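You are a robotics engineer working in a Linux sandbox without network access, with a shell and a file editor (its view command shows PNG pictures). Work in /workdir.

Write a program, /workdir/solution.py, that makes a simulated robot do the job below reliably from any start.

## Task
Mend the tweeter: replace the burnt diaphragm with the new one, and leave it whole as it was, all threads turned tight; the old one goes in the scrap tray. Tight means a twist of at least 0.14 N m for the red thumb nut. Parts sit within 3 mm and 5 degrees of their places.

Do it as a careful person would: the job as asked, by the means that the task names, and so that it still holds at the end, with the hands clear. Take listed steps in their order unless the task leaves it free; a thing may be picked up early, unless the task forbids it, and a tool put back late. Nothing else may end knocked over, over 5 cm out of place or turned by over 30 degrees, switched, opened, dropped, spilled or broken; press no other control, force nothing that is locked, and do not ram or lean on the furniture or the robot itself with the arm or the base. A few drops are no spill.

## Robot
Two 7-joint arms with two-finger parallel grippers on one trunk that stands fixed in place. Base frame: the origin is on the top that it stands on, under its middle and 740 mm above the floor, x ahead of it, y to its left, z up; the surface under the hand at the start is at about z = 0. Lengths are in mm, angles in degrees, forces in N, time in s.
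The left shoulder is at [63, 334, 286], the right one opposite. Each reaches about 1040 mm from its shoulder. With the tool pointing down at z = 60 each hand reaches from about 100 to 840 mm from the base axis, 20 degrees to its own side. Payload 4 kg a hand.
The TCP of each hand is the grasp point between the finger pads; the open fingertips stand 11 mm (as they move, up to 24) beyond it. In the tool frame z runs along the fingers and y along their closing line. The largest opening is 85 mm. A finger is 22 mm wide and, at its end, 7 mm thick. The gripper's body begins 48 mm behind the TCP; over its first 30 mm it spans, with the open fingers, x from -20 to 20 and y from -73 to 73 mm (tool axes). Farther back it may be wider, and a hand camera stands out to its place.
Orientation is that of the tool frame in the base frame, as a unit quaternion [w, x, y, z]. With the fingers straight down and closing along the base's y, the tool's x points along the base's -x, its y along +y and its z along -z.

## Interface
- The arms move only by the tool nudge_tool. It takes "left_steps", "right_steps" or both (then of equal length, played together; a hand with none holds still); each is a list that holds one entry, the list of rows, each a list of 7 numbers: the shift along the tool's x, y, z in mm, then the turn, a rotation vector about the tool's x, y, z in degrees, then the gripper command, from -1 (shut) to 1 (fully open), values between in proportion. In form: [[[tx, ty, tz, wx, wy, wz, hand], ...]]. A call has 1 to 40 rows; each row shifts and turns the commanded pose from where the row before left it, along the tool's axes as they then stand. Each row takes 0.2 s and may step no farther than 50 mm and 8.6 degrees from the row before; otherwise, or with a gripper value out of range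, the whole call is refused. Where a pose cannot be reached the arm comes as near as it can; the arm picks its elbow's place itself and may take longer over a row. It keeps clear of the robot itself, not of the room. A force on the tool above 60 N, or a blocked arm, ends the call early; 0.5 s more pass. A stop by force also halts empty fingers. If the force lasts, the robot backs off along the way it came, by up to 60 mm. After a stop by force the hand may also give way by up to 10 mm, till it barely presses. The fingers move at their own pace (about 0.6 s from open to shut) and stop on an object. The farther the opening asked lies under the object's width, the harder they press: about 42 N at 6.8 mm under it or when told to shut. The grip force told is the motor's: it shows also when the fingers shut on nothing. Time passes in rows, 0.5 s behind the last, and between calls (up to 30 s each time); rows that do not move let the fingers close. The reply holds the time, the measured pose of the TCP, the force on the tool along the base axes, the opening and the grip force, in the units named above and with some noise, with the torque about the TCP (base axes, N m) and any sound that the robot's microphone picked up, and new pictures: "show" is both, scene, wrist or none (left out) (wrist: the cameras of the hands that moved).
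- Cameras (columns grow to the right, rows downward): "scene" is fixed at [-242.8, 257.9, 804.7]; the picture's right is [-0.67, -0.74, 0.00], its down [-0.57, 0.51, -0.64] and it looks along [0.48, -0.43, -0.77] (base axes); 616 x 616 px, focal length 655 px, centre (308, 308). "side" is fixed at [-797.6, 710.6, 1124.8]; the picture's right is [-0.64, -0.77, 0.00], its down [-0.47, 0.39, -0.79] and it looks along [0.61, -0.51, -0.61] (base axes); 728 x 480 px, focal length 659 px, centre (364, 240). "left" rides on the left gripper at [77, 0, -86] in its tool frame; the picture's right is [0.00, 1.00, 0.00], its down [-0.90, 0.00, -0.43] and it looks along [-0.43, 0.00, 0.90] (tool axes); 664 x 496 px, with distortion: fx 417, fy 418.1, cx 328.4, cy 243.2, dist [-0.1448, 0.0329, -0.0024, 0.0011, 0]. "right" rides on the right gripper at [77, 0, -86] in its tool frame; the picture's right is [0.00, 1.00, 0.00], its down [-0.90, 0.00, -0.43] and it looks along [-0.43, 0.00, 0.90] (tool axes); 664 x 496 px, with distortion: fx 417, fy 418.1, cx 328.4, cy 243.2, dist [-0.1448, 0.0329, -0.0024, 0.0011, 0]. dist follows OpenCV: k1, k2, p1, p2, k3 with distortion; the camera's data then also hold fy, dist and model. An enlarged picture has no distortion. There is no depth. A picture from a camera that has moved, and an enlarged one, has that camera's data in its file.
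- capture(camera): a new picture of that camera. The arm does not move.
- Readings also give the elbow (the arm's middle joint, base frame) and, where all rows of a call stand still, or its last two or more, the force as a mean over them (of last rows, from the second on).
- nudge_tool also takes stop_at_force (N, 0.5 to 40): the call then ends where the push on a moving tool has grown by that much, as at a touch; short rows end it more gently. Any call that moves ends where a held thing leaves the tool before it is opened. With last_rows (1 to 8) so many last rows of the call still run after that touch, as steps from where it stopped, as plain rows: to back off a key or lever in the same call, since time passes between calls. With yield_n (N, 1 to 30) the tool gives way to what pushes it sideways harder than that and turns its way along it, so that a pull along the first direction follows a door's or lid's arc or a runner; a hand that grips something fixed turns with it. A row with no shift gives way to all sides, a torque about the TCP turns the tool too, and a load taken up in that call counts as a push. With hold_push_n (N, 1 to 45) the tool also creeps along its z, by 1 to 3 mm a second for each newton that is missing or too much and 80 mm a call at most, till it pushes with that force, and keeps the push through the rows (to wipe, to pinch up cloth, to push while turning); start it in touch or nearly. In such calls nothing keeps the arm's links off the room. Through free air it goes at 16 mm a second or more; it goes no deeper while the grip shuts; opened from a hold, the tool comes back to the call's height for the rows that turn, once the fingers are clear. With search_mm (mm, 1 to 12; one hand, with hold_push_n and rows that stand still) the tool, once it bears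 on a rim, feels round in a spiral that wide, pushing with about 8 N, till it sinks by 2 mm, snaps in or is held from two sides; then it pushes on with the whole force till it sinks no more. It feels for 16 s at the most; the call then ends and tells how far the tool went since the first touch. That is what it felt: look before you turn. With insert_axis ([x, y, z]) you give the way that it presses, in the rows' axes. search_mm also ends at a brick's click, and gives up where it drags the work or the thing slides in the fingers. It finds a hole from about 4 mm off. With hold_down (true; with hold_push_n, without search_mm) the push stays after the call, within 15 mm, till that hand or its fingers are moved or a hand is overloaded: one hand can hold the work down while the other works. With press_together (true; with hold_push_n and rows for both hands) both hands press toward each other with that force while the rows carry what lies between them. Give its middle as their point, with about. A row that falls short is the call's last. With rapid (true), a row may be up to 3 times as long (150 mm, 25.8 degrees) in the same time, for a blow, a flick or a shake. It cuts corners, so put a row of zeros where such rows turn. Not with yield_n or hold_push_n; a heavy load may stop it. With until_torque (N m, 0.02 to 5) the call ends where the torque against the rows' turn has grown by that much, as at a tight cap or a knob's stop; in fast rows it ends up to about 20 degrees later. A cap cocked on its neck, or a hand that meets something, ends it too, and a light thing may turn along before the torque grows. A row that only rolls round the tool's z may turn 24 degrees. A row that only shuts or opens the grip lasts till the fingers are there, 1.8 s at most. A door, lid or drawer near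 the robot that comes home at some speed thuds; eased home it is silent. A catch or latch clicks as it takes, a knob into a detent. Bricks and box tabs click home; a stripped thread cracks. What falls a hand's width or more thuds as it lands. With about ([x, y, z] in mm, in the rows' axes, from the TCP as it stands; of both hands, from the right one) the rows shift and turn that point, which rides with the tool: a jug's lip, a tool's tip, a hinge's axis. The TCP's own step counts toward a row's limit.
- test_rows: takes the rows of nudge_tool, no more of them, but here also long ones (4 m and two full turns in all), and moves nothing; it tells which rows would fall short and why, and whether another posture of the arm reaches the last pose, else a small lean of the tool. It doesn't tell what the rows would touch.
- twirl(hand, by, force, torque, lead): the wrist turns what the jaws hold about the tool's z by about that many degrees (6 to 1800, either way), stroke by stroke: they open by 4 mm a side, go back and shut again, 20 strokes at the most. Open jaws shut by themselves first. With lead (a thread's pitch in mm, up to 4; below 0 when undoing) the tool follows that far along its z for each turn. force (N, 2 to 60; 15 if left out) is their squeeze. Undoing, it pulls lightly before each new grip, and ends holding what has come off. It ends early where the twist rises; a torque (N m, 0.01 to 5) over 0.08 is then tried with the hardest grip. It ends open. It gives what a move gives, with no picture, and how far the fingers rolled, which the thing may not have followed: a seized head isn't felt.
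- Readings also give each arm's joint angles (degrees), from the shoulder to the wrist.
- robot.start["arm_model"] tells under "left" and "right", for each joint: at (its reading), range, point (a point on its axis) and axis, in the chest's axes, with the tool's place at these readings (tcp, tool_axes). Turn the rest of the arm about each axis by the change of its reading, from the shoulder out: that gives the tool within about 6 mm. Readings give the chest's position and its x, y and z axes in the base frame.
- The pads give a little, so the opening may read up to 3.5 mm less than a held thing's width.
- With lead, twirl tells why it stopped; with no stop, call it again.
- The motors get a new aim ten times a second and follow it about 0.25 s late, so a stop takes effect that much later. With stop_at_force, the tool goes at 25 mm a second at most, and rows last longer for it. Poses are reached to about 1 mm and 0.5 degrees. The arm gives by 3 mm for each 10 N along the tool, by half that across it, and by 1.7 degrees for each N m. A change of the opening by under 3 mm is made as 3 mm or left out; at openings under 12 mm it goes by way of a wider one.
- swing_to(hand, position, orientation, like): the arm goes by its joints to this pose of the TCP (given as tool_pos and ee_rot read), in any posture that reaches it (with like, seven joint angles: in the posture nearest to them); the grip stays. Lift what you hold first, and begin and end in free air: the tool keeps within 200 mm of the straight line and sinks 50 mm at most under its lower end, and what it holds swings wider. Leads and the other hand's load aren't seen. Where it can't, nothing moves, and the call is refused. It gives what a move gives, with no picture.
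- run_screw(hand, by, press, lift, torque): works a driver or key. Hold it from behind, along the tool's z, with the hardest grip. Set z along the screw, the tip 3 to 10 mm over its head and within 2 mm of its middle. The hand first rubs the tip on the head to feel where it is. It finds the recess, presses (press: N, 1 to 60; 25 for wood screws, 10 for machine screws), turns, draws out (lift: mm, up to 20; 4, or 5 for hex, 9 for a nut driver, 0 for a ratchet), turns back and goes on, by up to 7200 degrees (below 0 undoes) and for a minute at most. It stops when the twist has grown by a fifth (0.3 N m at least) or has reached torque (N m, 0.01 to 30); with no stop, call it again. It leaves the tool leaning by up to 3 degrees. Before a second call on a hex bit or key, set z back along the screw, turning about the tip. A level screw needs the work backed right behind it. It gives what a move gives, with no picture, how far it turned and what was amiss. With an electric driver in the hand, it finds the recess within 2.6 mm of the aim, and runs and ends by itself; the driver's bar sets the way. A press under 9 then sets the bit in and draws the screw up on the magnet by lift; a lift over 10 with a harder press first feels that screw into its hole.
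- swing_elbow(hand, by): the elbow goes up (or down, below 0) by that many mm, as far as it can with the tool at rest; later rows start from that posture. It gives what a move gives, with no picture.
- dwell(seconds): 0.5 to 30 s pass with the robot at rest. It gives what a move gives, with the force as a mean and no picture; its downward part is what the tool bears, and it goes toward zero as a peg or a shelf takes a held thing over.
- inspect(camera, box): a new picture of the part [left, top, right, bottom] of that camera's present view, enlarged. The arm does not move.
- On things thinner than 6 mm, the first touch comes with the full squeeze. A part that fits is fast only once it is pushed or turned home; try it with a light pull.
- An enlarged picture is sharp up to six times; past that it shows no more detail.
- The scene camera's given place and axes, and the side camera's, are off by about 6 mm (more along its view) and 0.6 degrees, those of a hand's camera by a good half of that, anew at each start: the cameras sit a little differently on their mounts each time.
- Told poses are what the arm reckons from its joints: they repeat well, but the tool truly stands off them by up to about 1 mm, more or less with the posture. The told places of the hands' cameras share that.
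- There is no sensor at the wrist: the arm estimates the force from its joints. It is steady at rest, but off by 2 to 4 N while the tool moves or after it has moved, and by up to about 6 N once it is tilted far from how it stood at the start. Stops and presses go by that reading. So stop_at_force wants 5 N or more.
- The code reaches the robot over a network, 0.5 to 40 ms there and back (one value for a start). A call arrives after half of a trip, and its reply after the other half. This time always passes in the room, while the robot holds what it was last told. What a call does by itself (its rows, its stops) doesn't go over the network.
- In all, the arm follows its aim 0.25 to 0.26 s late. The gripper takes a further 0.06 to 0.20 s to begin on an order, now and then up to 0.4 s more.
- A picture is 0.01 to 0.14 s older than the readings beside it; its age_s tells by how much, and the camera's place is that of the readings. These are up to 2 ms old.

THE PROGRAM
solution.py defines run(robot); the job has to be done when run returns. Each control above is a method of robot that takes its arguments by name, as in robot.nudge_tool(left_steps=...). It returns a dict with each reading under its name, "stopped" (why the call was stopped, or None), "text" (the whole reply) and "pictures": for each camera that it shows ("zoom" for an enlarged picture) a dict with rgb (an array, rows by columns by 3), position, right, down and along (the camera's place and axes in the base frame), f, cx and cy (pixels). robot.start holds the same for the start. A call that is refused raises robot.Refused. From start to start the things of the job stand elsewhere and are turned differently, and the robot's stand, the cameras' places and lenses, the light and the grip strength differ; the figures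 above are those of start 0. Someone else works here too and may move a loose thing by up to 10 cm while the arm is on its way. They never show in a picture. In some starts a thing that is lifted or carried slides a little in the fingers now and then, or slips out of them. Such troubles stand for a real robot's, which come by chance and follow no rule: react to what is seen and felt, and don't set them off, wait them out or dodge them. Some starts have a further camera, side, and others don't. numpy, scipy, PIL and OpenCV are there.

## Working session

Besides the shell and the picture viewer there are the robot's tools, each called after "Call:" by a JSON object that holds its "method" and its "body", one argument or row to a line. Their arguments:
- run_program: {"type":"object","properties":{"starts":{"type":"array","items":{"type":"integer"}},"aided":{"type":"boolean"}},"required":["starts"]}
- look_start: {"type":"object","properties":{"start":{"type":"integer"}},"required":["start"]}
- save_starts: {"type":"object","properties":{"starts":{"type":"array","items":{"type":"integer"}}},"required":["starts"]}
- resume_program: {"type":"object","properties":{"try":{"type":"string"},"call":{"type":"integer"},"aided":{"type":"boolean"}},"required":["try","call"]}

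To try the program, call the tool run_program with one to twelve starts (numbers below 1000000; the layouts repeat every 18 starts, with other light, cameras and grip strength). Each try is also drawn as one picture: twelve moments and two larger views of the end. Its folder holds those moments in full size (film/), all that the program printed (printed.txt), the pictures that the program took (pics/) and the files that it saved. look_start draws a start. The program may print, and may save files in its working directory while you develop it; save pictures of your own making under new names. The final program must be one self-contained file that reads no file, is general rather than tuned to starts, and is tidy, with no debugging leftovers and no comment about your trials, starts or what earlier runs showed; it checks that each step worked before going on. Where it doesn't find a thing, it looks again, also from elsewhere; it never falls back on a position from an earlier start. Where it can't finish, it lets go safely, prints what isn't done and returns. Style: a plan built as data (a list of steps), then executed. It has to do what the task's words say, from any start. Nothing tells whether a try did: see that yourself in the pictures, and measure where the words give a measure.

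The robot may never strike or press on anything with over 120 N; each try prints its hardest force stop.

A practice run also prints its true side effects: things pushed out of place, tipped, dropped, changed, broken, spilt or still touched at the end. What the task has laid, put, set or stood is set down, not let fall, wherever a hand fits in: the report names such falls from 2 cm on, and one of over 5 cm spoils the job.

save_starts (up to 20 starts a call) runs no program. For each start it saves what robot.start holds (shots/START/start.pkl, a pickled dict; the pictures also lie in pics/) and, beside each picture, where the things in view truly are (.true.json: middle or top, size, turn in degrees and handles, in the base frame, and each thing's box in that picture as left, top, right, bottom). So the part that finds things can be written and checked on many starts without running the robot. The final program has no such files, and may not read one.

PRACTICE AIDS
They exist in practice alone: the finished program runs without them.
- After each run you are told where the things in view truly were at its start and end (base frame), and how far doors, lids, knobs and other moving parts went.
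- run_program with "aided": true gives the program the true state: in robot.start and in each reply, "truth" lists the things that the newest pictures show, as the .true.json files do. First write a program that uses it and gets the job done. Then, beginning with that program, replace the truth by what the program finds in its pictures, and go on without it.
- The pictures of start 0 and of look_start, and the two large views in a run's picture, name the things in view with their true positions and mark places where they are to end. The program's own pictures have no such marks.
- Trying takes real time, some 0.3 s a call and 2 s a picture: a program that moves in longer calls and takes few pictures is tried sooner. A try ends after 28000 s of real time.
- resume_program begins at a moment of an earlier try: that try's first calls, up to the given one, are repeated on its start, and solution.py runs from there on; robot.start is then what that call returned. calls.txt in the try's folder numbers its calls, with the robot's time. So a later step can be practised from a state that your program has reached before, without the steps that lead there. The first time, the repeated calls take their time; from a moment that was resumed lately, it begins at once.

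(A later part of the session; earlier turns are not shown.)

```bash
cd /workdir; cat src/h_steps.py src/z_dev.py w/drop5.py
```

```text
# ---------------------------------------------------------------- the steps of the repair

TIGHT = 0.28  # N m, twice the least that counts as tight


class Repair(Worker):
    """The steps. Each may be run again after trouble, and goes on from how things then stand."""

    def find_tweeter(self):
        sightings = [sighting for view in self.fixed_views() for sighting in spot_tweeter(view)]
        hint = max(sightings, key=lambda sighting: sighting[0])[1][:3, 3] if sightings else None
        self.use(self.arm_for(AHEAD if hint is None else hint), AHEAD if hint is None else hint)
        for place in self.search(spot_tweeter, hint):
            self.use(self.arm_for(place[:3, 3]), place[:3, 3])
            if self.calibrate_on(place, NUT_PAIR):
                self.main = self.arm
                return
        raise Missing("the tweeter is nowhere to be seen")

    def bring_near(self, name):
        """Find the part, and hand it on by way of the table if only the other arm can take it."""
        part = self.parts[name]
        if part.lost:
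            self.find(part)
        if self.arm_to_take(part) is not self.main:
            self.pick(part)
            self.set_aside()

    def take_off(self, name):
        """End with the part on the table, out of the way of the work on the tweeter."""
        part = self.parts[name]
        for _ in range(4):
            if part.lost:
                self.find(part)
            if apart(part.pose, self.bench.tweeter) > MAGNET.radius and part.heights.max() < 50:
                return
            self.pick(part)
            self.set_aside()
        raise Trouble(f"the {name} is still on the tweeter")

    def in_tray(self, part):
        return self.bench.tray_edge()[cell_of(part.middle)] < -20 and part.middle[2] < TRAY_SIZE[2] + 5

    def scrap(self, name):
        part, bench = self.parts[name], self.bench
        if part.lost:
            self.find(part)
            self.find_tray(bench.tray[:3, 3])
        if self.in_tray(part):
            return
        self.pick(part)
        arm = self.arm
        for _ in range(3):
            outward, level = arm.outward(bench.tray[:3, 3]), wrap(arm.held_lean(), 180)
            options = [(arm.carrying(apply(bench.tray, (x, y, 4)), tool_axes(outward + twist, lean)),
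                        min(abs(lean - level), 40) + 0.3 * math.hypot(x, y))
                       for x in (-24, -12, 0, 12, 24) for y in (-12, 0, 12) for twist in range(-90, 91, 15)
                       for lean in range(-24, 17, 8)]
            tool = self.approach(options, part.width + 12, HOVER - 2, but=[part])
            sightings = spot_tray(arm.look())
            if not sightings:
                self.set_aside()
                self.find_tray(bench.tray[:3, 3])
                raise Trouble("the scrap tray had been moved")
            seen = sightings[0][1]
            if apart(bench.tray, seen) <= 9 and abs(wrap(yaw_of(seen) - yaw_of(bench.tray), 180)) <= 12:
                break
            bench.tray = seen
        self.set_down([(tool, 0)], 4)
        if part.lost:
            self.find(part)
        if not self.in_tray(part):
            raise Trouble(f"the {name} is not in the tray")

    def pick_upright(self, part):
        """End with the part held level in the main hand, by way of the table if it lies awkwardly."""
        for _ in range(6):
            self.pick(part)
            if self.arm is self.main and abs(self.arm.held_lean()) < 5:
                return
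            self.set_aside()
        raise Trouble(f"the {part.name} won't stand upright")

    def line_up(self, part, azimuth, z):
        """Look past the held part at what it goes onto. Returns the tool's pose for the part's underside at z there."""
        arm, bench = self.arm, self.bench

        def goal():
            held = pose(axes=arm.level_axes(azimuth)) @ arm.grip
            askew = 0 if part.shape.round else yaw_of(bench.tweeter) - yaw_of(held)
            return arm.carrying(np.array([*bench.seat_of(part)[:2, 3], z]), arm.level_axes(azimuth + wrap(askew, 180)))

        back, rise = {NUT: (4, 30), COVER: (22, 44)}.get(part.shape, (48, 48))
        self.travel(shifted(goal(), UP * rise - back * heading(azimuth)))
        self.check_grip()
        if between(arm.grip[:3, 2], -UP) > 10:
            raise Trouble(f"the {part.name} has turned between the fingers")
        view = arm.zoom(apply(bench.seat_of(part), UP * 5), {NUT: 22, COVER: 66}.get(part.shape, 42))
        others, spin = [(part.shape, part.pose)], 0 if part.shape.round else 3
        place = sweep(part.mate, bench.tweeter, [view], grid(10, 0.5), np.arange(-2 * spin, 2 * spin + 1), others)
        place, match = refine(part.mate, place, [view], (3, 3, 0.1, 0, 0, spin), others=others)
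        if match < 0.45:
            bench.tweeter_lost = True
            raise Trouble(f"the seat of the {part.name} is not where it was")
        bench.put_tweeter(place)
        return goal()

    def land(self, tool, engagement):
        """Come down on that pose in short steps, each aimed anew. Returns how far above it the part bears."""
        self.arm.move(pose((*tool[:2, 3], self.arm.aim[2, 3]), tool[:3, :3]))
        for above in (12, 7.5, 4.5, 2):
            if self.arm.steer(shifted(tool, UP * (engagement + above)), step=4, touch=6):
                return self.arm.pose[2, 3] - tool[2, 3]
        return self.lower(tool)

    def put_on(self, name, beneath=None):
        """Seat the part. A second attempt first sees that what lies beneath has not been knocked out of its seat."""
        part = self.parts[name]
        if beneath and part.attempted:
            self.take_off(name)
            self.put_on(beneath)
        part.attempted = True
        if not part.seated:
            self.pick_upright(part)
            arm, seat = self.arm, self.bench.seat_of(part)
            options = []
            for side in (0, 180):
                tool = arm.carrying(seat[:3, 3], tool_axes(yaw_of(seat) + side + (0 if part.shape.round else 90)))
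                reverses = not part.shape.round and (tool @ arm.grip)[:3, 0] @ seat[:3, 0] < 0
                options.append((tool, 30 * reverses))
            azimuth = azimuth_of(self.choose(options, part.width + 12, 60, but=[part])[0])
            for miss in ((0, 0), (1, 0), (-1, 0), (0, 1), (0, -1)):
                tool = self.line_up(part, azimuth, part.seat[1])
                early = self.land(tool @ pose((*miss, 0)), part.engagement)
                if early > 2 and part.shape is RING:  # it has little play, and no coil that rubbing would harm
                    arm.feel_in()
                    early = arm.pose[2, 3] - tool[2, 3]
                if abs(early) < 2.8:
                    break
                arm.move(shifted(arm.aim, UP * (tool[2, 3] + part.engagement + 8 - arm.aim[2, 3])), step=8)
            else:
                raise Trouble(f"the {name} doesn't go into its seat")
            self.let_go()
        self.check_seated(part)

    def check_seated(self, part):
        seat, others = self.bench.seat_of(part), self.bench.solids(but=[part])
        views = self.two_views(apply(seat, UP * part.shape.height), part.shape.radius + 8)
        play = 6 if part.shape is NUT else 2.4  # tightening a nut may drag the whole tweeter along
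        place = sweep(part.shape, seat, views, layered(grid(play + 0.6, 0.6), UP, np.arange(-1, 7)), others=others)
        place, match = refine(part.shape, place, views, (3, 3, 3, 5, 5, 0 if part.shape.round else 3), others=others)
        sunk = apart(place, seat) < play and abs(place[2, 3] - seat[2, 3]) < 1.8 and tilt(place) < 3.5
        if sunk and match > 0.85 * part.match:
            part.pose, part.seated, part.lost = levelled(place, seat[2, 3]), True, False
            return
        part.pose, part.seated, part.lost = place, False, True
        raise Trouble(f"the {part.name} is not down in its seat")

    def start_thread(self, nut):
        """Set the nut on its stud and turn it till the thread holds."""
        self.pick_upright(nut)
        arm = self.arm
        top = np.array([*self.bench.seat_of(nut)[:2, 3], NUT_SEAT + THREAD / 360])
        tool = arm.carrying(top, tool_axes(arm.outward(top)))
        self.travel(shifted(tool, UP * 30))
        least, most = self.stroke_ends(tool)
        for miss in ((0, 0), (0.9, 0), (-0.9, 0), (0, 0.9), (0, -0.9)):
            tool = self.line_up(nut, arm.outward(top) + most, top[2])
            early = self.land(tool @ pose((*miss, 0)), 2)
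            if abs(early) < 3.5:
                stud = upright(*nut.pose[:2, 3])
                start = pose((*arm.aim[:2, 3], tool[2, 3] - 1), arm.aim[:3, :3])
                arm.move(*(stud @ upright(0, 0, -angle / 360, -angle) @ inverse(stud) @ start
                           for angle in np.linspace(0, most - least, math.ceil((most - least) / 7.9) + 1)))
                if not self.pulls_free():
                    self.let_go()
                    nut.pose = shifted(self.bench.seat_of(nut), UP * (THREAD - (most - least)) / 360)
                    nut.seated = True
                    return
            arm.rise(14, step=8)
        raise Trouble(f"the {nut.name} doesn't catch on its thread")

    def screw_on(self, name):
        nut = self.parts[name]
        if not nut.seated:
            self.start_thread(nut)
        tool, arm = self.reach_for(nut), self.arm
        if not nut.seated:
            raise Trouble(f"the {name} has come off its stud")
        least, most = self.stroke_ends(tool)
        while nut.pose[2, 3] > NUT_SEAT + 0.25:
            angle = min(most - least, 360 * (nut.pose[2, 3] - NUT_SEAT - 0.2))
            self.regrip(nut, max(least + angle, min(most, angle + 60)))
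            arm.roll(angle, -angle / 360)
            nut.pose = shifted(nut.pose, -UP * angle / 360)
        stops = 0
        for _ in range(5):
            reply = arm.twirl(by=400, force=20, torque=TIGHT, lead=1)
            stops = stops + 1 if "torque asked for" in reply["text"] else 0
            if stops == 2:
                break
            arm.move(shifted(arm.aim, UP * max(0.0, tool[2, 3] - THREAD / 360 - arm.aim[2, 3])))
        else:
            raise Trouble(f"the {name} doesn't come tight")
        arm.opening = nut.width + 12
        arm.rise(HOVER, step=15)
        self.check_seated(nut)

    def check_scrap(self, name):
        part = self.parts[name]
        self.find_tray(self.bench.tray[:3, 3])
        sightings = spot_part(self.arm.look(), part.shape, 4, self.bench.ground())
        if not any(self.bench.tray_edge()[cell_of(place[:3, 3])] < -20 for _, place in sightings):
            part.lost = True
            self.scrap(name)

    def draw_back(self):
        self.overview(self.bench.tweeter[:3, 3])


Step = namedtuple("Step", "title action arguments")

PLAN = [
    Step("find the tweeter", Repair.find_tweeter, ()),
    Step("find the scrap tray", Repair.find_tray, ()),
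    Step("have the new diaphragm within reach", Repair.bring_near, ("new diaphragm",)),
    Step("take off the first nut", Repair.take_off, ("first nut",)),
    Step("take off the second nut", Repair.take_off, ("second nut",)),
    Step("take off the cover", Repair.take_off, ("cover",)),
    Step("take off the clamp ring", Repair.take_off, ("clamp ring",)),
    Step("put the burnt diaphragm in the scrap tray", Repair.scrap, ("burnt diaphragm",)),
    Step("seat the new diaphragm", Repair.put_on, ("new diaphragm",)),
    Step("put the clamp ring back", Repair.put_on, ("clamp ring", "new diaphragm")),
    Step("put the cover back", Repair.put_on, ("cover", "clamp ring")),
    Step("screw the first nut tight", Repair.screw_on, ("first nut",)),
    Step("screw the second nut tight", Repair.screw_on, ("second nut",)),
    Step("see that the burnt diaphragm is still in the tray", Repair.check_scrap, ("burnt diaphragm",)),
    Step("draw the hand back", Repair.draw_back, ()),
]
ATTEMPTS = 6


def carry_out(repair, step):
    attempts = ATTEMPTS
    while attempts > 0:
        try:
            if repair.arm and repair.arm.held:
                raise Trouble(f"the {repair.arm.held.name} is still in the hand")
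            step.action(repair, *step.arguments)
            return True
        except Trouble as trouble:
            print(f"  {trouble}")
            repair.recover(trouble)
            attempts -= trouble.weight
    return False


def run(robot):
    repair = Repair(robot)
    for number, step in enumerate(PLAN):
        print(f"{number + 1}. {step.title}")
        if not carry_out(repair, step):
            repair.give_up()
            print("Not done: " + "; ".join(left.title for left in PLAN[number:]) + ".")
            return
    print("The tweeter is mended.")


# ================================================================ DEV ONLY
import time as _time, traceback as _tb, sys as _sys, builtins as _b
np.set_printoptions(precision=1, suppress=True, linewidth=220)
_LOG = open("log.txt", "w", buffering=1)
_S = {"t": 0.0, "truth": {}, "n": 0, "brief": [], "pic": 0}
def _log(*a): _b.print("%6.1f #%d" % (_S["t"], _S["n"]), *a, file=_LOG)
def print(*a):
    _log("**", *a); _S["brief"].append("%.0f " % _S["t"] + " ".join(map(str, a)))
def _p(m): return "None" if m is None else "%s yaw %.1f tilt %.1f" % (m[:3, 3].round(2).tolist(), yaw_of(m), tilt(m))
def _true(*names):
    for k, v in _S["truth"].items():
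        if any(n in k for n in names):
            for t in v: _log("      TRUE", k, t.get("centre", t.get("top")), t.get("yaw"), t.get("tilt"), t.get("foot_top_z"))
class _Spy:
    def __init__(s, robot): s.r = robot; s.start = robot.start; s.Refused = robot.Refused
    def __getattr__(s, name):
        def f(**k):
            _S["n"] += 1
            o = getattr(s.r, name)(**k)
            _S["t"] = o.get("time", _S["t"])
            d = {}
            for t in o.get("truth") or (): d.setdefault(t["name"], []).append(t)
            _S["truth"].update(d)
            h = k.get("hand") or ("left" if "left_steps" in k else "right" if "right_steps" in k else None)
            x = [l[:150] for l in o["text"].split("\n") if not l.startswith(("left_", "right_", "chest", "time", "stops so")) and "allow a turn" not in l and "row's line" not in l]
            if h and name != "test_rows":
                q = o[h + "_joint angles"]; rows = k.get(h + "_steps", [[]])[0]
                _log("   ", name[:5], h[0], len(rows), o[h + "_tool_pos"], "F", o[h + "_wrist_force"], "g", o[h + "_finger_gap"], o[h + "_grip_force"], "q", [round(a) for a in q], "TOUCH" if "row's line" in (o["stopped"] or "") else "", x or "")
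            elif name == "test_rows" and "short" in o["text"]: _log("    test", o["text"][:160])
            elif o.get("pictures"): _log("    pic", name, k)
            return o
        return f
def _wrap(owner, name, before=None, after=None):
    g = globals(); f = g[name] if owner is None else getattr(owner, name)
    def w(*a, **k):
        t = _time.process_time()
        if before: before(*a, **k)
        r = f(*a, **k)
        if after: after(r, *a, **k)
        return r
    if owner is None: g[name] = w
    else: setattr(owner, name, w)
_NAMES = {id(v): k for k, v in globals().items() if isinstance(v, Shape)}
_depth = [0]
def _ref(r, shape, *a, **k):
    if _depth[0] > 1: _depth[0] -= 1
    if _depth[0] != 1: _log("  refine", _NAMES.get(id(shape), "mate"), _p(r[0]), "match %.2f" % r[1])
_wrap(None, "refine", after=_ref)
def _fl0(*a, **k): _depth[0] = 1
def _fl1(r, shape, middle, *a): _depth[0] = 0; _log("  lying", _NAMES.get(id(shape)), "from", middle, _p(r[0]), "match %.2f" % r[1])
_wrap(None, "fit_lying", _fl0, _fl1)
_wrap(None, "calibrate", after=lambda r, s: _log("  calib", r[0].round(2).tolist(), _p(r[1]), "miss %.1f" % r[2]))
for _n in ("spot_tweeter", "spot_tray", "spot_magnet", "spot_part"):
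    _wrap(None, _n, after=lambda r, *a, _n=_n: _log("  " + _n, [("%.2f" % s, p[:3, 3].round().tolist(), round(yaw_of(p))) for s, p in r]))
_KEY = {"first nut": "nut", "second nut": "nut", "cover": "cover", "clamp ring": "ring", "burnt diaphragm": "burnt", "new diaphragm": "new"}
for _n in ("measure", "examine", "check_seated"):
    _wrap(Repair, _n, lambda s, part, *a, _n=_n, **k: _log(" >" + _n, part.name, _p(part.pose)), lambda r, s, part, *a, **k: _true(_KEY[part.name]))
for _n in ("reach_for", "find", "pick_upright"):
    _wrap(Repair, _n, lambda s, part, *a, _n=_n, **k: _log(" >" + _n, part.name))
_wrap(None, "fit_held", _fl0, lambda r, shape, *a: (_depth.__setitem__(0, 0), _log("  held", _NAMES.get(id(shape)), "match %.2f" % r[1])))
_wrap(Repair, "check_grip", lambda s: (0, _log(" >check_grip", _p(s.arm.grip @ pose(axes=DOWN)), "at", _p(s.arm.held.pose))), lambda r, s: (_depth.__setitem__(0, 0), _log("  grip", _p(s.arm.grip @ pose(axes=DOWN)), "lean %.1f" % s.arm.held_lean(), "at", _p(s.arm.held.pose)), _true(_KEY[s.arm.held.name])))
_wrap(Repair, "recover", lambda *a: _depth.__setitem__(0, 0))
_wrap(Repair, "line_up", after=lambda r, s, part, *a: (_log("  line_up", r[:3, 3].round(2).tolist(), "az %.1f" % azimuth_of(r)), _true("magnet", _KEY[part.name])))
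_wrap(Repair, "land", after=lambda r, s, *a: (print if abs(r) > 2.8 else _log)("    land %.2f" % r))
_wrap(Repair, "lower", after=lambda r, *a, **k: _log("  lower %.2f" % r))
_wrap(Repair, "pulls_free", after=lambda r, s: _log("  pull", r))
_wrap(Repair, "stroke_ends", after=lambda r, *a: _log("  ends", r))
_wrap(Repair, "set_aside", lambda s: _log(" >set_aside"))
_wrap(Repair, "approach", after=lambda g, s, *a, **k: _log("  approach", s.arm.side, g[:3, 3], "twist %.0f lean %.0f" % (s.arm.twist(g), tilt(g @ pose(axes=DOWN)))))
_wrap(Repair, "arm_to_take", after=lambda r, s, part: part.seated or _log("  arm_to_take", r.side, "usual", s.arm_to_visit(part.middle).side, [round(min(s.costs(a, s.grasps(a, part), part.opening, HOVER, [part]))) for a in s.arms]))
_wrap(Repair, "spots", after=lambda r, s, part, margin, arms, stretch=0: (print if stretch else _log)("    spots", part.name, "margin %.0f" % margin, len(r), r[:1].tolist()))
_wrap(Repair, "let_go", lambda s: _log("  let_go", s.arm.held.name, _p(s.arm.held.pose)))
def _map(s, name):
    h = np.maximum(s.bench.heights(), s.bench.robot)
    im = cv2.applyColorMap(np.uint8(np.clip(h, 0, 255)), cv2.COLORMAP_JET); im[(h == 0) & s.bench.bare] = (150, 180, 200); im[(h == 0) & ~s.bench.bare] = (120, 120, 120)
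    cv2.imwrite(name, im[::-1, ::-1])
_run = run
def run(robot):
    t0 = _time.time(); keep = []
    _wrap(Repair, "__init__", after=lambda r, s, *a: keep.append(s))
    _wrap(Repair, "set_aside", after=lambda r, s: _map(s, "map.png"))
    try: _run(_Spy(robot))
    except Exception: print(_tb.format_exc()[-900:])
    _b.print("\n".join(l for l in _S["brief"] if not l.split()[1].endswith(".") or l is _S["brief"][-1])[-1500:])
    _b.print("sim %.0f wall %.0f cpu %.0f calls %d" % (_S["t"], _time.time() - t0, _time.process_time(), _S["n"]))


# ---- DEV: let parts fall on purpose, to practise the recovery
_DROP = {"rng": None, "done": set(), "step": None, "p": 0.13}
_wrap(None, "carry_out", lambda r, step: _DROP.update(step=step.title))
_move = Arm.move
def _dropping(s, *goals, **k):
    if _DROP["rng"] is None: _DROP["rng"] = np.random.default_rng(int(np.asarray(s.lens["rgb"], np.int64).sum()))
    rng = _DROP["rng"]
    if s.held and not k.get("touch") and _DROP["step"] not in _DROP["done"] and np.linalg.norm((goals[-1] - s.aim)[:3, 3]) > 9 and rng.random() < min(0.25, 0.03 + 0.0006 * np.linalg.norm((goals[-1] - s.aim)[:3, 3])):
        _DROP["done"].add(_DROP["step"])
        rows = s.rows(goals, k.get("step", 30.0)); rows = rows[:min(36, rng.integers(1, len(rows) + 1))]
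        shut, wide = rows[-1][6], min(1.0, 2 * (s.held.width + 10) / WIDEST - 1)
        rows[-1][6] = wide
        rows += [[0] * 6 + [wide]] * 2 + [[0] * 6 + [shut]]
        s.note(s.call("nudge_tool", **{f"{s.side}_steps": [rows]}))
        for row in rows: s.aim = s.aim @ pose(row[:3], turn(row[3:6]))
        part, s.held = s.held, None
        part.lost = True
        raise Trouble(f"DROPPED {part.name} at {part.middle.round().tolist()}")
    return _move(s, *goals, **k)
Arm.move = _dropping
_wrap(Repair, "examine", after=lambda r, s, part, *a: r and print("    found", part.name[:5], part.middle.round().tolist(), "tilt %.0f" % tilt(part.pose), "seated" if part.seated else ""))
```

```bash
cd /workdir; ls runs | tail -15; grep -n '\*\*' runs/024_start58/log.txt | cut -c1-200 | tail -50
```

```text
023_start62
023_start67
023_start71
024_start54
024_start58
024_start60
024_start63
024_start64
024_start66
024_start68
024_start69
024_start70
024_start72
024_start73
024_start75
1:   0.0 #0 ** 1. find the tweeter
39:  34.2 #26 ** 2. find the scrap tray
48:  40.6 #31 ** 3. have the new diaphragm within reach
70:  55.7 #42 **     found new d [309.0, -389.0, 17.0] tilt 0 
72:  55.7 #42 ** 4. take off the first nut
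137: 180.0 #91 ** 5. take off the second nut
202: 288.7 #140 ** 6. take off the cover
228: 307.9 #154 ** 7. take off the clamp ring
254: 326.1 #168 ** 8. put the burnt diaphragm in the scrap tray
266: 335.7 #175 **   DROPPED burnt diaphragm at [212.0, -113.0, 66.0]
279: 344.8 #183 **     found burnt [213.0, -112.0, 58.0] tilt 0 seated
311: 396.8 #203 ** 9. seat the new diaphragm
383: 450.5 #243 ** 10. put the clamp ring back
398: 463.2 #253 **   DROPPED clamp ring at [261.0, -87.0, 94.0]
425: 515.2 #270 **     found clamp [317.0, -63.0, 5.0] tilt 180 
608: 777.3 #381 **   the clamp ring is nowhere to be seen
764:1010.6 #478 **     found clamp [355.0, -98.0, 29.0] tilt 90 
783:1044.1 #489 **   the clamp ring found no rest there
793:1055.7 #496 **   the clamp ring found no rest there
803:1056.3 #503 **   the left arm finds no way there
813:1057.8 #510 **   the left arm finds no way there
823:1059.3 #517 **   the left arm finds no way there
824:1059.3 #517 **   the clamp ring is still in the hand
834:1060.7 #524 **   the left arm finds no way there
844:1062.2 #531 **   the left arm finds no way there
854:1063.8 #538 **   the left arm finds no way there
864:1065.3 #545 **   the left arm finds no way there
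869:1072.2 #548 ** Not done: put the clamp ring back; put the cover back; screw the first nut tight; screw the second nut tight; see that the burnt diaphragm is still in the tray; draw the hand back.
```

```bash
cd /workdir; grep -n -E '\*\*|approach|arm_to_take|TRUE|lying' runs/024_start64/log.txt | cut -c1-200 | tail -70
```

```text
1232:1211.5 #703       TRUE red thumb nut [304.0, -29.0, 11.0] 35.0 90 [-2.0, 24.0]
1240:1219.5 #709   approach left [301.1 -23.3  29.6] twist -0 lean 16
1251:1227.7 #715   approach left [298.  -21.9  94.9] twist 0 lean 0
1254:1232.0 #718   approach left [296.7 -37.4  94.9] twist 101 lean 0
1256:1232.0 #719   lying NUT from [303.9 -30.2   8. ] [307.37, -35.25, 10.66] yaw 3.5 tilt 90.1 match 0.92
1257:1232.0 #719       TRUE red thumb nut [213.0, -9.0, 7.0] 11.0 0 [0.0, 13.0]
1258:1232.0 #719       TRUE red thumb nut [304.0, -29.0, 11.0] 33.0 90 [-2.0, 24.0]
1259:1232.0 #719 **     found first [304.0, -30.0, 11.0] tilt 90 
1260:1232.0 #719   arm_to_take left usual left [63, 4]
1262:1242.5 #721   approach left [301.8 -26.8  28.8] twist -1 lean 16
1266:1242.5 #722       TRUE red thumb nut [213.0, -9.0, 7.0] 11.0 0 [0.0, 13.0]
1267:1242.5 #722       TRUE red thumb nut [304.0, -29.0, 11.0] 33.0 90 [-2.0, 24.0]
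1275:1250.5 #728   approach left [300.6 -22.4  29.4] twist -0 lean 16
1286:1258.9 #734   approach left [297.3 -23.5  94.9] twist 0 lean 0
1289:1263.2 #737   approach left [296.1 -39.   94.9] twist 101 lean 0
1291:1263.2 #738   lying NUT from [303.2 -31.8   8. ] [302.78, -38.93, 9.99] yaw 4.3 tilt 89.9 match 0.91
1292:1263.2 #738       TRUE red thumb nut [213.0, -9.0, 7.0] 11.0 0 [0.0, 13.0]
1293:1263.2 #738       TRUE red thumb nut [299.0, -33.0, 11.0] -146.0 90 [-3.0, 24.0]
1294:1263.2 #738 **     found first [299.0, -34.0, 10.0] tilt 90 
1295:1263.2 #738   arm_to_take left usual left [66, 5]
1297:1274.3 #740   approach left [297.1 -30.5  28.1] twist 1 lean 16
1301:1274.3 #741       TRUE red thumb nut [213.0, -9.0, 7.0] 11.0 0 [0.0, 13.0]
1302:1274.3 #741       TRUE red thumb nut [299.0, -33.0, 11.0] -146.0 90 [-3.0, 24.0]
1310:1282.3 #747   approach left [300.6 -22.5  28.5] twist 0 lean 16
1317:1288.3 #751 **   the first nut won't stand upright
1325:1292.3 #755   approach left [298.1 -23.4  94.9] twist 0 lean 0
1328:1296.7 #758   approach left [296.8 -39.   94.9] twist 101 lean 0
1330:1296.7 #759   lying NUT from [304.  -31.7   8. ] [310.69, -35.27, 11.21] yaw -1.0 tilt 89.8 match 0.92
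1331:1296.7 #759       TRUE red thumb nut [213.0, -9.0, 7.0] 11.0 0 [0.0, 13.0]
1332:1296.7 #759       TRUE red thumb nut [307.0, -29.0, 11.0] -145.0 90 [0.0, 22.0]
1333:1296.7 #759 **     found first [307.0, -30.0, 11.0] tilt 90 
1334:1296.7 #759   arm_to_take left usual left [63, 4]
1336:1307.2 #761   approach left [304.9 -26.9  29.4] twist 0 lean 16
1340:1307.2 #762       TRUE red thumb nut [213.0, -9.0, 7.0] 11.0 0 [0.0, 13.0]
1341:1307.2 #762       TRUE red thumb nut [307.0, -29.0, 11.0] -145.0 90 [0.0, 22.0]
1349:1315.4 #768   approach left [301.4 -23.6  28.8] twist -0 lean 16
1360:1323.3 #774   approach left [298.  -24.   94.9] twist 0 lean 0
1363:1327.5 #777   approach left [296.7 -39.5  94.9] twist 101 lean 0
1365:1327.5 #778   lying NUT from [303.9 -32.3   8. ] [305.6, -38.91, 11.88] yaw 4.5 tilt 89.7 match 0.93
1366:1327.5 #778       TRUE red thumb nut [213.0, -9.0, 7.0] 11.0 0 [0.0, 13.0]
1367:1327.5 #778       TRUE red thumb nut [302.0, -33.0, 11.0] -145.0 90 [-3.0, 25.0]
1368:1327.5 #778 **     found first [302.0, -34.0, 12.0] tilt 90 
1369:1327.5 #778   arm_to_take left usual left [63, 4]
1371:1338.9 #780   approach left [299.8 -30.6  30. ] twist 1 lean 16
1375:1338.9 #781       TRUE red thumb nut [213.0, -9.0, 7.0] 11.0 0 [0.0, 13.0]
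1376:1338.9 #781       TRUE red thumb nut [302.0, -33.0, 11.0] -145.0 90 [-3.0, 25.0]
1384:1347.0 #787   approach left [300.5 -22.4  28.5] twist -0 lean 16
1395:1354.9 #793   approach left [297.6 -24.7  94.9] twist 0 lean 0
1398:1359.1 #796   approach left [296.3 -40.2  94.9] twist 101 lean 0
1400:1359.1 #797   lying NUT from [303.5 -33.    8. ] [310.29, -36.11, 11.05] yaw 4.1 tilt 89.8 match 0.91
1401:1359.1 #797       TRUE red thumb nut [213.0, -9.0, 7.0] 11.0 0 [0.0, 13.0]
1402:1359.1 #797       TRUE red thumb nut [307.0, -30.0, 11.0] -145.0 90 [0.0, 22.0]
1403:1359.1 #797 **     found first [307.0, -31.0, 11.0] tilt 90 
1404:1359.1 #797   arm_to_take left usual left [63, 4]
1406:1369.8 #799   approach left [304.6 -27.7  29.2] twist -0 lean 16
1410:1369.8 #800       TRUE red thumb nut [213.0, -9.0, 7.0] 11.0 0 [0.0, 13.0]
1411:1369.8 #800       TRUE red thumb nut [307.0, -30.0, 11.0] -145.0 90 [0.0, 22.0]
1419:1378.0 #806   approach left [300.5 -22.4  28.9] twist 0 lean 16
1430:1386.3 #812   approach left [297.3 -24.8  94.9] twist 0 lean 0
1433:1390.6 #815   approach left [296.  -40.3  94.9] twist 101 lean 0
1435:1390.6 #816   lying NUT from [303.2 -33.1   8. ] [301.4, -42.42, 10.31] yaw 4.0 tilt 89.6 match 0.91
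1436:1390.6 #816       TRUE red thumb nut [213.0, -9.0, 7.0] 11.0 0 [0.0, 13.0]
1437:1390.6 #816       TRUE red thumb nut [297.0, -36.0, 11.0] -146.0 90 [-4.0, 27.0]
1438:1390.6 #816 **     found first [298.0, -37.0, 10.0] tilt 90 
1439:1390.6 #816   arm_to_take left usual left [68, 11]
1441:1401.5 #818   approach left [295.7 -34.   28.5] twist 1 lean 16
1445:1401.5 #819       TRUE red thumb nut [213.0, -9.0, 7.0] 11.0 0 [0.0, 13.0]
1446:1401.5 #819       TRUE red thumb nut [297.0, -36.0, 11.0] -146.0 90 [-4.0, 27.0]
1454:1408.9 #825 **   the first nut slipped out of the fingers
1457:1411.1 #827 ** Not done: screw the first nut tight; screw the second nut tight; see that the burnt diaphragm is still in the tray; draw the hand back.
```

```bash
cd /workdir; sed -n 398,480p runs/024_start58/log.txt | cut -c1-210
```

```text
 463.2 #253 **   DROPPED clamp ring at [261.0, -87.0, 94.0]
 464.4 #254     nudge l 1 [261.3, -86.9, 110.5] F [-1.2, 0.3, 0.6] g 61.0 0.1 q [90, 38, 40, 101, -30, 52, -6]  
 465.4 #255     nudge l 3 [261.0, -86.7, 156.0] F [0.2, -0.3, 0.1] g 61.0 0.0 q [92, 34, 44, 98, -27, 58, -9]  
 465.4 #255  >find clamp ring
 465.4 #255  >examine clamp ring [261.39, -87.09, 88.69] yaw 139.6 tilt 0.1
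 468.1 #257     nudge l 6 [257.0, -78.6, 149.9] F [-1.5, 0.7, -0.7] g 85.1 0.1 q [86, 32, 33, 100, -20, 55, 19]  
 468.1 #257   approach left [256.7 -78.1 150.3] twist 0 lean 0
 468.1 #258     pic inspect {'camera': 'left', 'box': [120, 72, 525, 375]}
 472.3 #260     nudge l 16 [253.3, -93.4, 149.9] F [-0.9, 0.2, 0.5] g 85.1 0.1 q [102, 41, 60, 98, -39, 64, -66]  
 472.3 #260   approach left [253.4 -93.2 150.3] twist 101 lean 0
 472.3 #261     pic inspect {'camera': 'left', 'box': [119, 69, 525, 374]}
 472.3 #261   lying RING from [261.4 -87.1  63.5] [291.11, -83.63, 27.7] yaw 2.6 tilt 87.5 match 0.14
 472.3 #261       TRUE clamp ring [317.0, -63.0, 6.0] -89.0 180 [0.0, 11.0]
 505.1 #263     nudge l 37 [292.5, -7.4, 323.8] F [-0.3, -1.1, 0.0] g 85.1 0.0 q [49, 16, 17, 91, -29, 83, 141]  
 505.1 #263   approach left [293.1  -7.1 323.7] twist -112 lean 26
 505.1 #264     pic capture {'camera': 'left'}
 505.1 #264   spot_part [('1.00', [315.0, -62.0, 0.0], 0)]
 505.1 #264   spot_part [('0.75', [306.0, -50.0, 66.0], 0)]
 505.1 #264  >examine clamp ring [261.39, -87.09, 88.69] yaw 139.6 tilt 0.1
 511.0 #266     nudge l 22 [309.1, -54.8, 94.4] F [0.0, 0.5, 0.6] g 85.1 0.0 q [84, 40, 41, 102, -33, 50, 30]  
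 511.0 #266   approach left [309.3 -53.7  94.8] twist 0 lean 0
 511.0 #267     pic inspect {'camera': 'left', 'box': [119, 72, 524, 376]}
 515.2 #269     nudge l 16 [307.4, -69.8, 94.8] F [0.5, 0.4, -0.5] g 85.1 0.0 q [96, 51, 66, 101, -52, 64, -56]  
 515.2 #269   approach left [307.8 -69.1  94.8] twist 101 lean 0
 515.2 #270     pic inspect {'camera': 'left', 'box': [118, 68, 524, 372]}
 515.2 #270   lying RING from [315. -62.   8.] [316.82, -63.32, 10.92] yaw 55.0 tilt 179.6 match 0.93
 515.2 #270       TRUE clamp ring [317.0, -63.0, 6.0] -89.0 180 [0.0, 11.0]
 515.2 #270 **     found clamp [317.0, -63.0, 5.0] tilt 180 
 515.2 #270  >check_seated new diaphragm [212.56, -112.52, 49.0] yaw 144.4 tilt 0.0
 532.5 #272     nudge l 16 [208.5, -103.5, 152.8] F [-1.2, 0.1, 0.3] g 85.1 0.1 q [99, 34, 43, 99, -27, 58, 25]  
 532.5 #272   approach left [ 208.9 -102.7  152.8] twist 0 lean 0
 532.5 #273     pic inspect {'camera': 'left', 'box': [221, 149, 420, 298]}
 536.7 #275     nudge l 16 [202.2, -118.3, 152.1] F [-0.2, -0.5, -1.1] g 85.1 0.1 q [111, 45, 66, 97, -44, 68, -63]  
 536.7 #275   approach left [ 203.8 -117.3  152.8] twist 101 lean 0
 536.7 #276     pic inspect {'camera': 'left', 'box': [221, 143, 422, 294]}
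 536.7 #276   refine NEW_DIAPHRAGM [212.69, -112.64, 49.97] yaw 144.4 tilt 1.3 match 0.96
 536.7 #276       TRUE new diaphragm [212.0, -113.0, 59.0] -67.0 1 [49.0, 69.0]
 536.7 #276  >pick_upright clamp ring
 536.7 #276  >reach_for clamp ring
 536.7 #276   arm_to_take left usual left [130, 123]
 539.9 #278     nudge l 7 [318.9, -61.4, 69.1] F [-0.7, -1.0, 0.7] g 74.4 0.0 q [66, 51, 47, 106, -72, 74, -29]  
 539.9 #278   approach left [319.8 -60.   24.6] twist 104 lean 32
 539.9 #278  >measure clamp ring [316.82, -63.32, 10.92] yaw 55.0 tilt 179.6
 539.9 #279     pic inspect {'camera': 'left', 'box': [152, 73, 487, 324]}
 539.9 #279   refine RING [317.18, -62.73, 10.92] yaw 52.1 tilt 179.6 match 0.97
 539.9 #279       TRUE clamp ring [317.0, -63.0, 6.0] -89.0 180 [0.0, 11.0]
 542.2 #280     nudge l 8 [319.8, -60.5, 30.7] F [-1.7, -0.3, 0.6] g 74.4 0.0 q [64, 55, 45, 106, -76, 72, -25]  
 543.1 #281     nudge l 2 [320.3, -59.3, 24.5] F [-0.9, 0.5, 0.3] g 74.4 0.2 q [64, 56, 45, 106, -76, 72, -24]  
 544.5 #282     nudge l 1 [320.5, -59.1, 25.3] F [-1.3, 0.5, 0.5] g 56.2 18.8 q [64, 56, 45, 106, -76, 72, -24]  
 545.5 #283     nudge l 2 [319.8, -59.6, 34.8] F [0.1, 0.2, -0.6] g 56.2 18.3 q [64, 55, 45, 106, -75, 72, -25]  
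 545.5 #283  >set_aside
 545.5 #283     spots clamp ring margin 34 125 [[330.0, -44.0]]
 552.5 #285     nudge l 30 [351.4, -79.4, 75.9] F [-2.0, 2.6, 0.2] g 56.2 19.0 q [68, 63, 48, 140, -136, 94, 155]  
 552.5 #285   approach left [351.9 -78.8  33.9] twist -21 lean 58
 554.6 #286     nudge l 8 [351.3, -79.2, 41.4] F [-2.9, 2.0, -0.1] g 56.2 19.0 q [67, 69, 44, 139, -140, 97, 157]  
 556.6 #287     nudge l 9 [351.0, -79.3, 34.2] F [-2.3, 2.8, 0.2] g 56.2 18.8 q [67, 70, 43, 138, -141, 98, 158] TOUCH 
 556.6 #287   lower 0.34
 556.6 #287   let_go clamp ring [354.68, -93.23, 29.38] yaw 32.9 tilt 89.8
 557.5 #288     nudge l 1 [351.0, -79.3, 34.0] F [-2.4, 2.6, -0.9] g 70.7 0.0 q [67, 70, 43, 138, -141, 98, 158]  
 558.6 #289     nudge l 3 [351.5, -79.6, 79.3] F [-2.5, 1.5, -0.3] g 70.7 0.1 q [69, 62, 48, 140, -135, 94, 155]  
 558.6 #289  >reach_for clamp ring
 558.6 #289  >find clamp ring
 558.6 #289  >examine clamp ring [354.68, -93.23, 29.38] yaw 32.9 tilt 89.8
 562.9 #291     nudge l 13 [349.6, -91.1, 94.5] F [-0.3, 0.6, 0.7] g 85.1 0.0 q [90, 53, 62, 92, -50, 66, 40]  
 562.9 #291   approach left [350.1 -90.4  94.8] twist 0 lean 0
 562.9 #292     pic inspect {'camera': 'left', 'box': [119, 71, 524, 375]}
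 567.1 #294     nudge l 16 [348.2, -106.4, 94.7] F [-1.2, 0.0, 0.4] g 85.1 0.0 q [94, 64, 79, 89, -64, 80, -54]  
 567.1 #294   approach left [ 349.1 -105.8   94.8] twist 101 lean 0
 567.1 #295     pic inspect {'camera': 'left', 'box': [118, 68, 524, 372]}
 567.1 #295   lying RING from [356.1 -98.5   8. ] [360.48, -89.44, 28.62] yaw -5.1 tilt 91.0 match 0.27
 567.1 #295       TRUE clamp ring [355.0, -98.0, 29.0] -165.0 90 [-12.0, 70.0]
 584.8 #297     nudge l 20 [317.2, -47.1, 328.1] F [-1.8, 1.3, 0.2] g 85.1 0.0 q [129, 21, 98, 106, -36, 57, 35]  
 584.8 #297   approach left [318.9 -46.2 328.7] twist 0 lean 25
 584.8 #298     pic capture {'camera': 'left'}
 584.8 #298   spot_part [('0.37', [351.0, -83.0, 0.0], 0), ('0.36', [360.0, -116.0, 0.0], 0)]
 584.8 #298   spot_part [('0.34', [357.0, -113.0, 66.0], 0), ('0.33', [348.0, -77.0, 66.0], 0)]
 584.8 #298  >examine clamp ring [354.68, -93.23, 29.38] yaw 32.9 tilt 89.8
 588.5 #300     nudge l 11 [344.2, -75.5, 93.6] F [-0.6, 1.1, 0.0] g 85.1 0.1 q [90, 52, 62, 95, -51, 65, 42]  
 588.5 #300   approach left [345.  -74.9  94.8] twist 0 lean 0
 588.5 #301     pic inspect {'camera': 'left', 'box': [115, 70, 523, 376]}
 592.9 #303     nudge l 16 [342.9, -91.0, 94.5] F [-1.5, 0.2, -0.4] g 85.1 0.0 q [95, 64, 80, 93, -64, 79, -52]  
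 592.9 #303   approach left [344.1 -90.4  94.8] twist 101 lean 0
 592.9 #304     pic inspect {'camera': 'left', 'box': [118, 66, 525, 371]}
```

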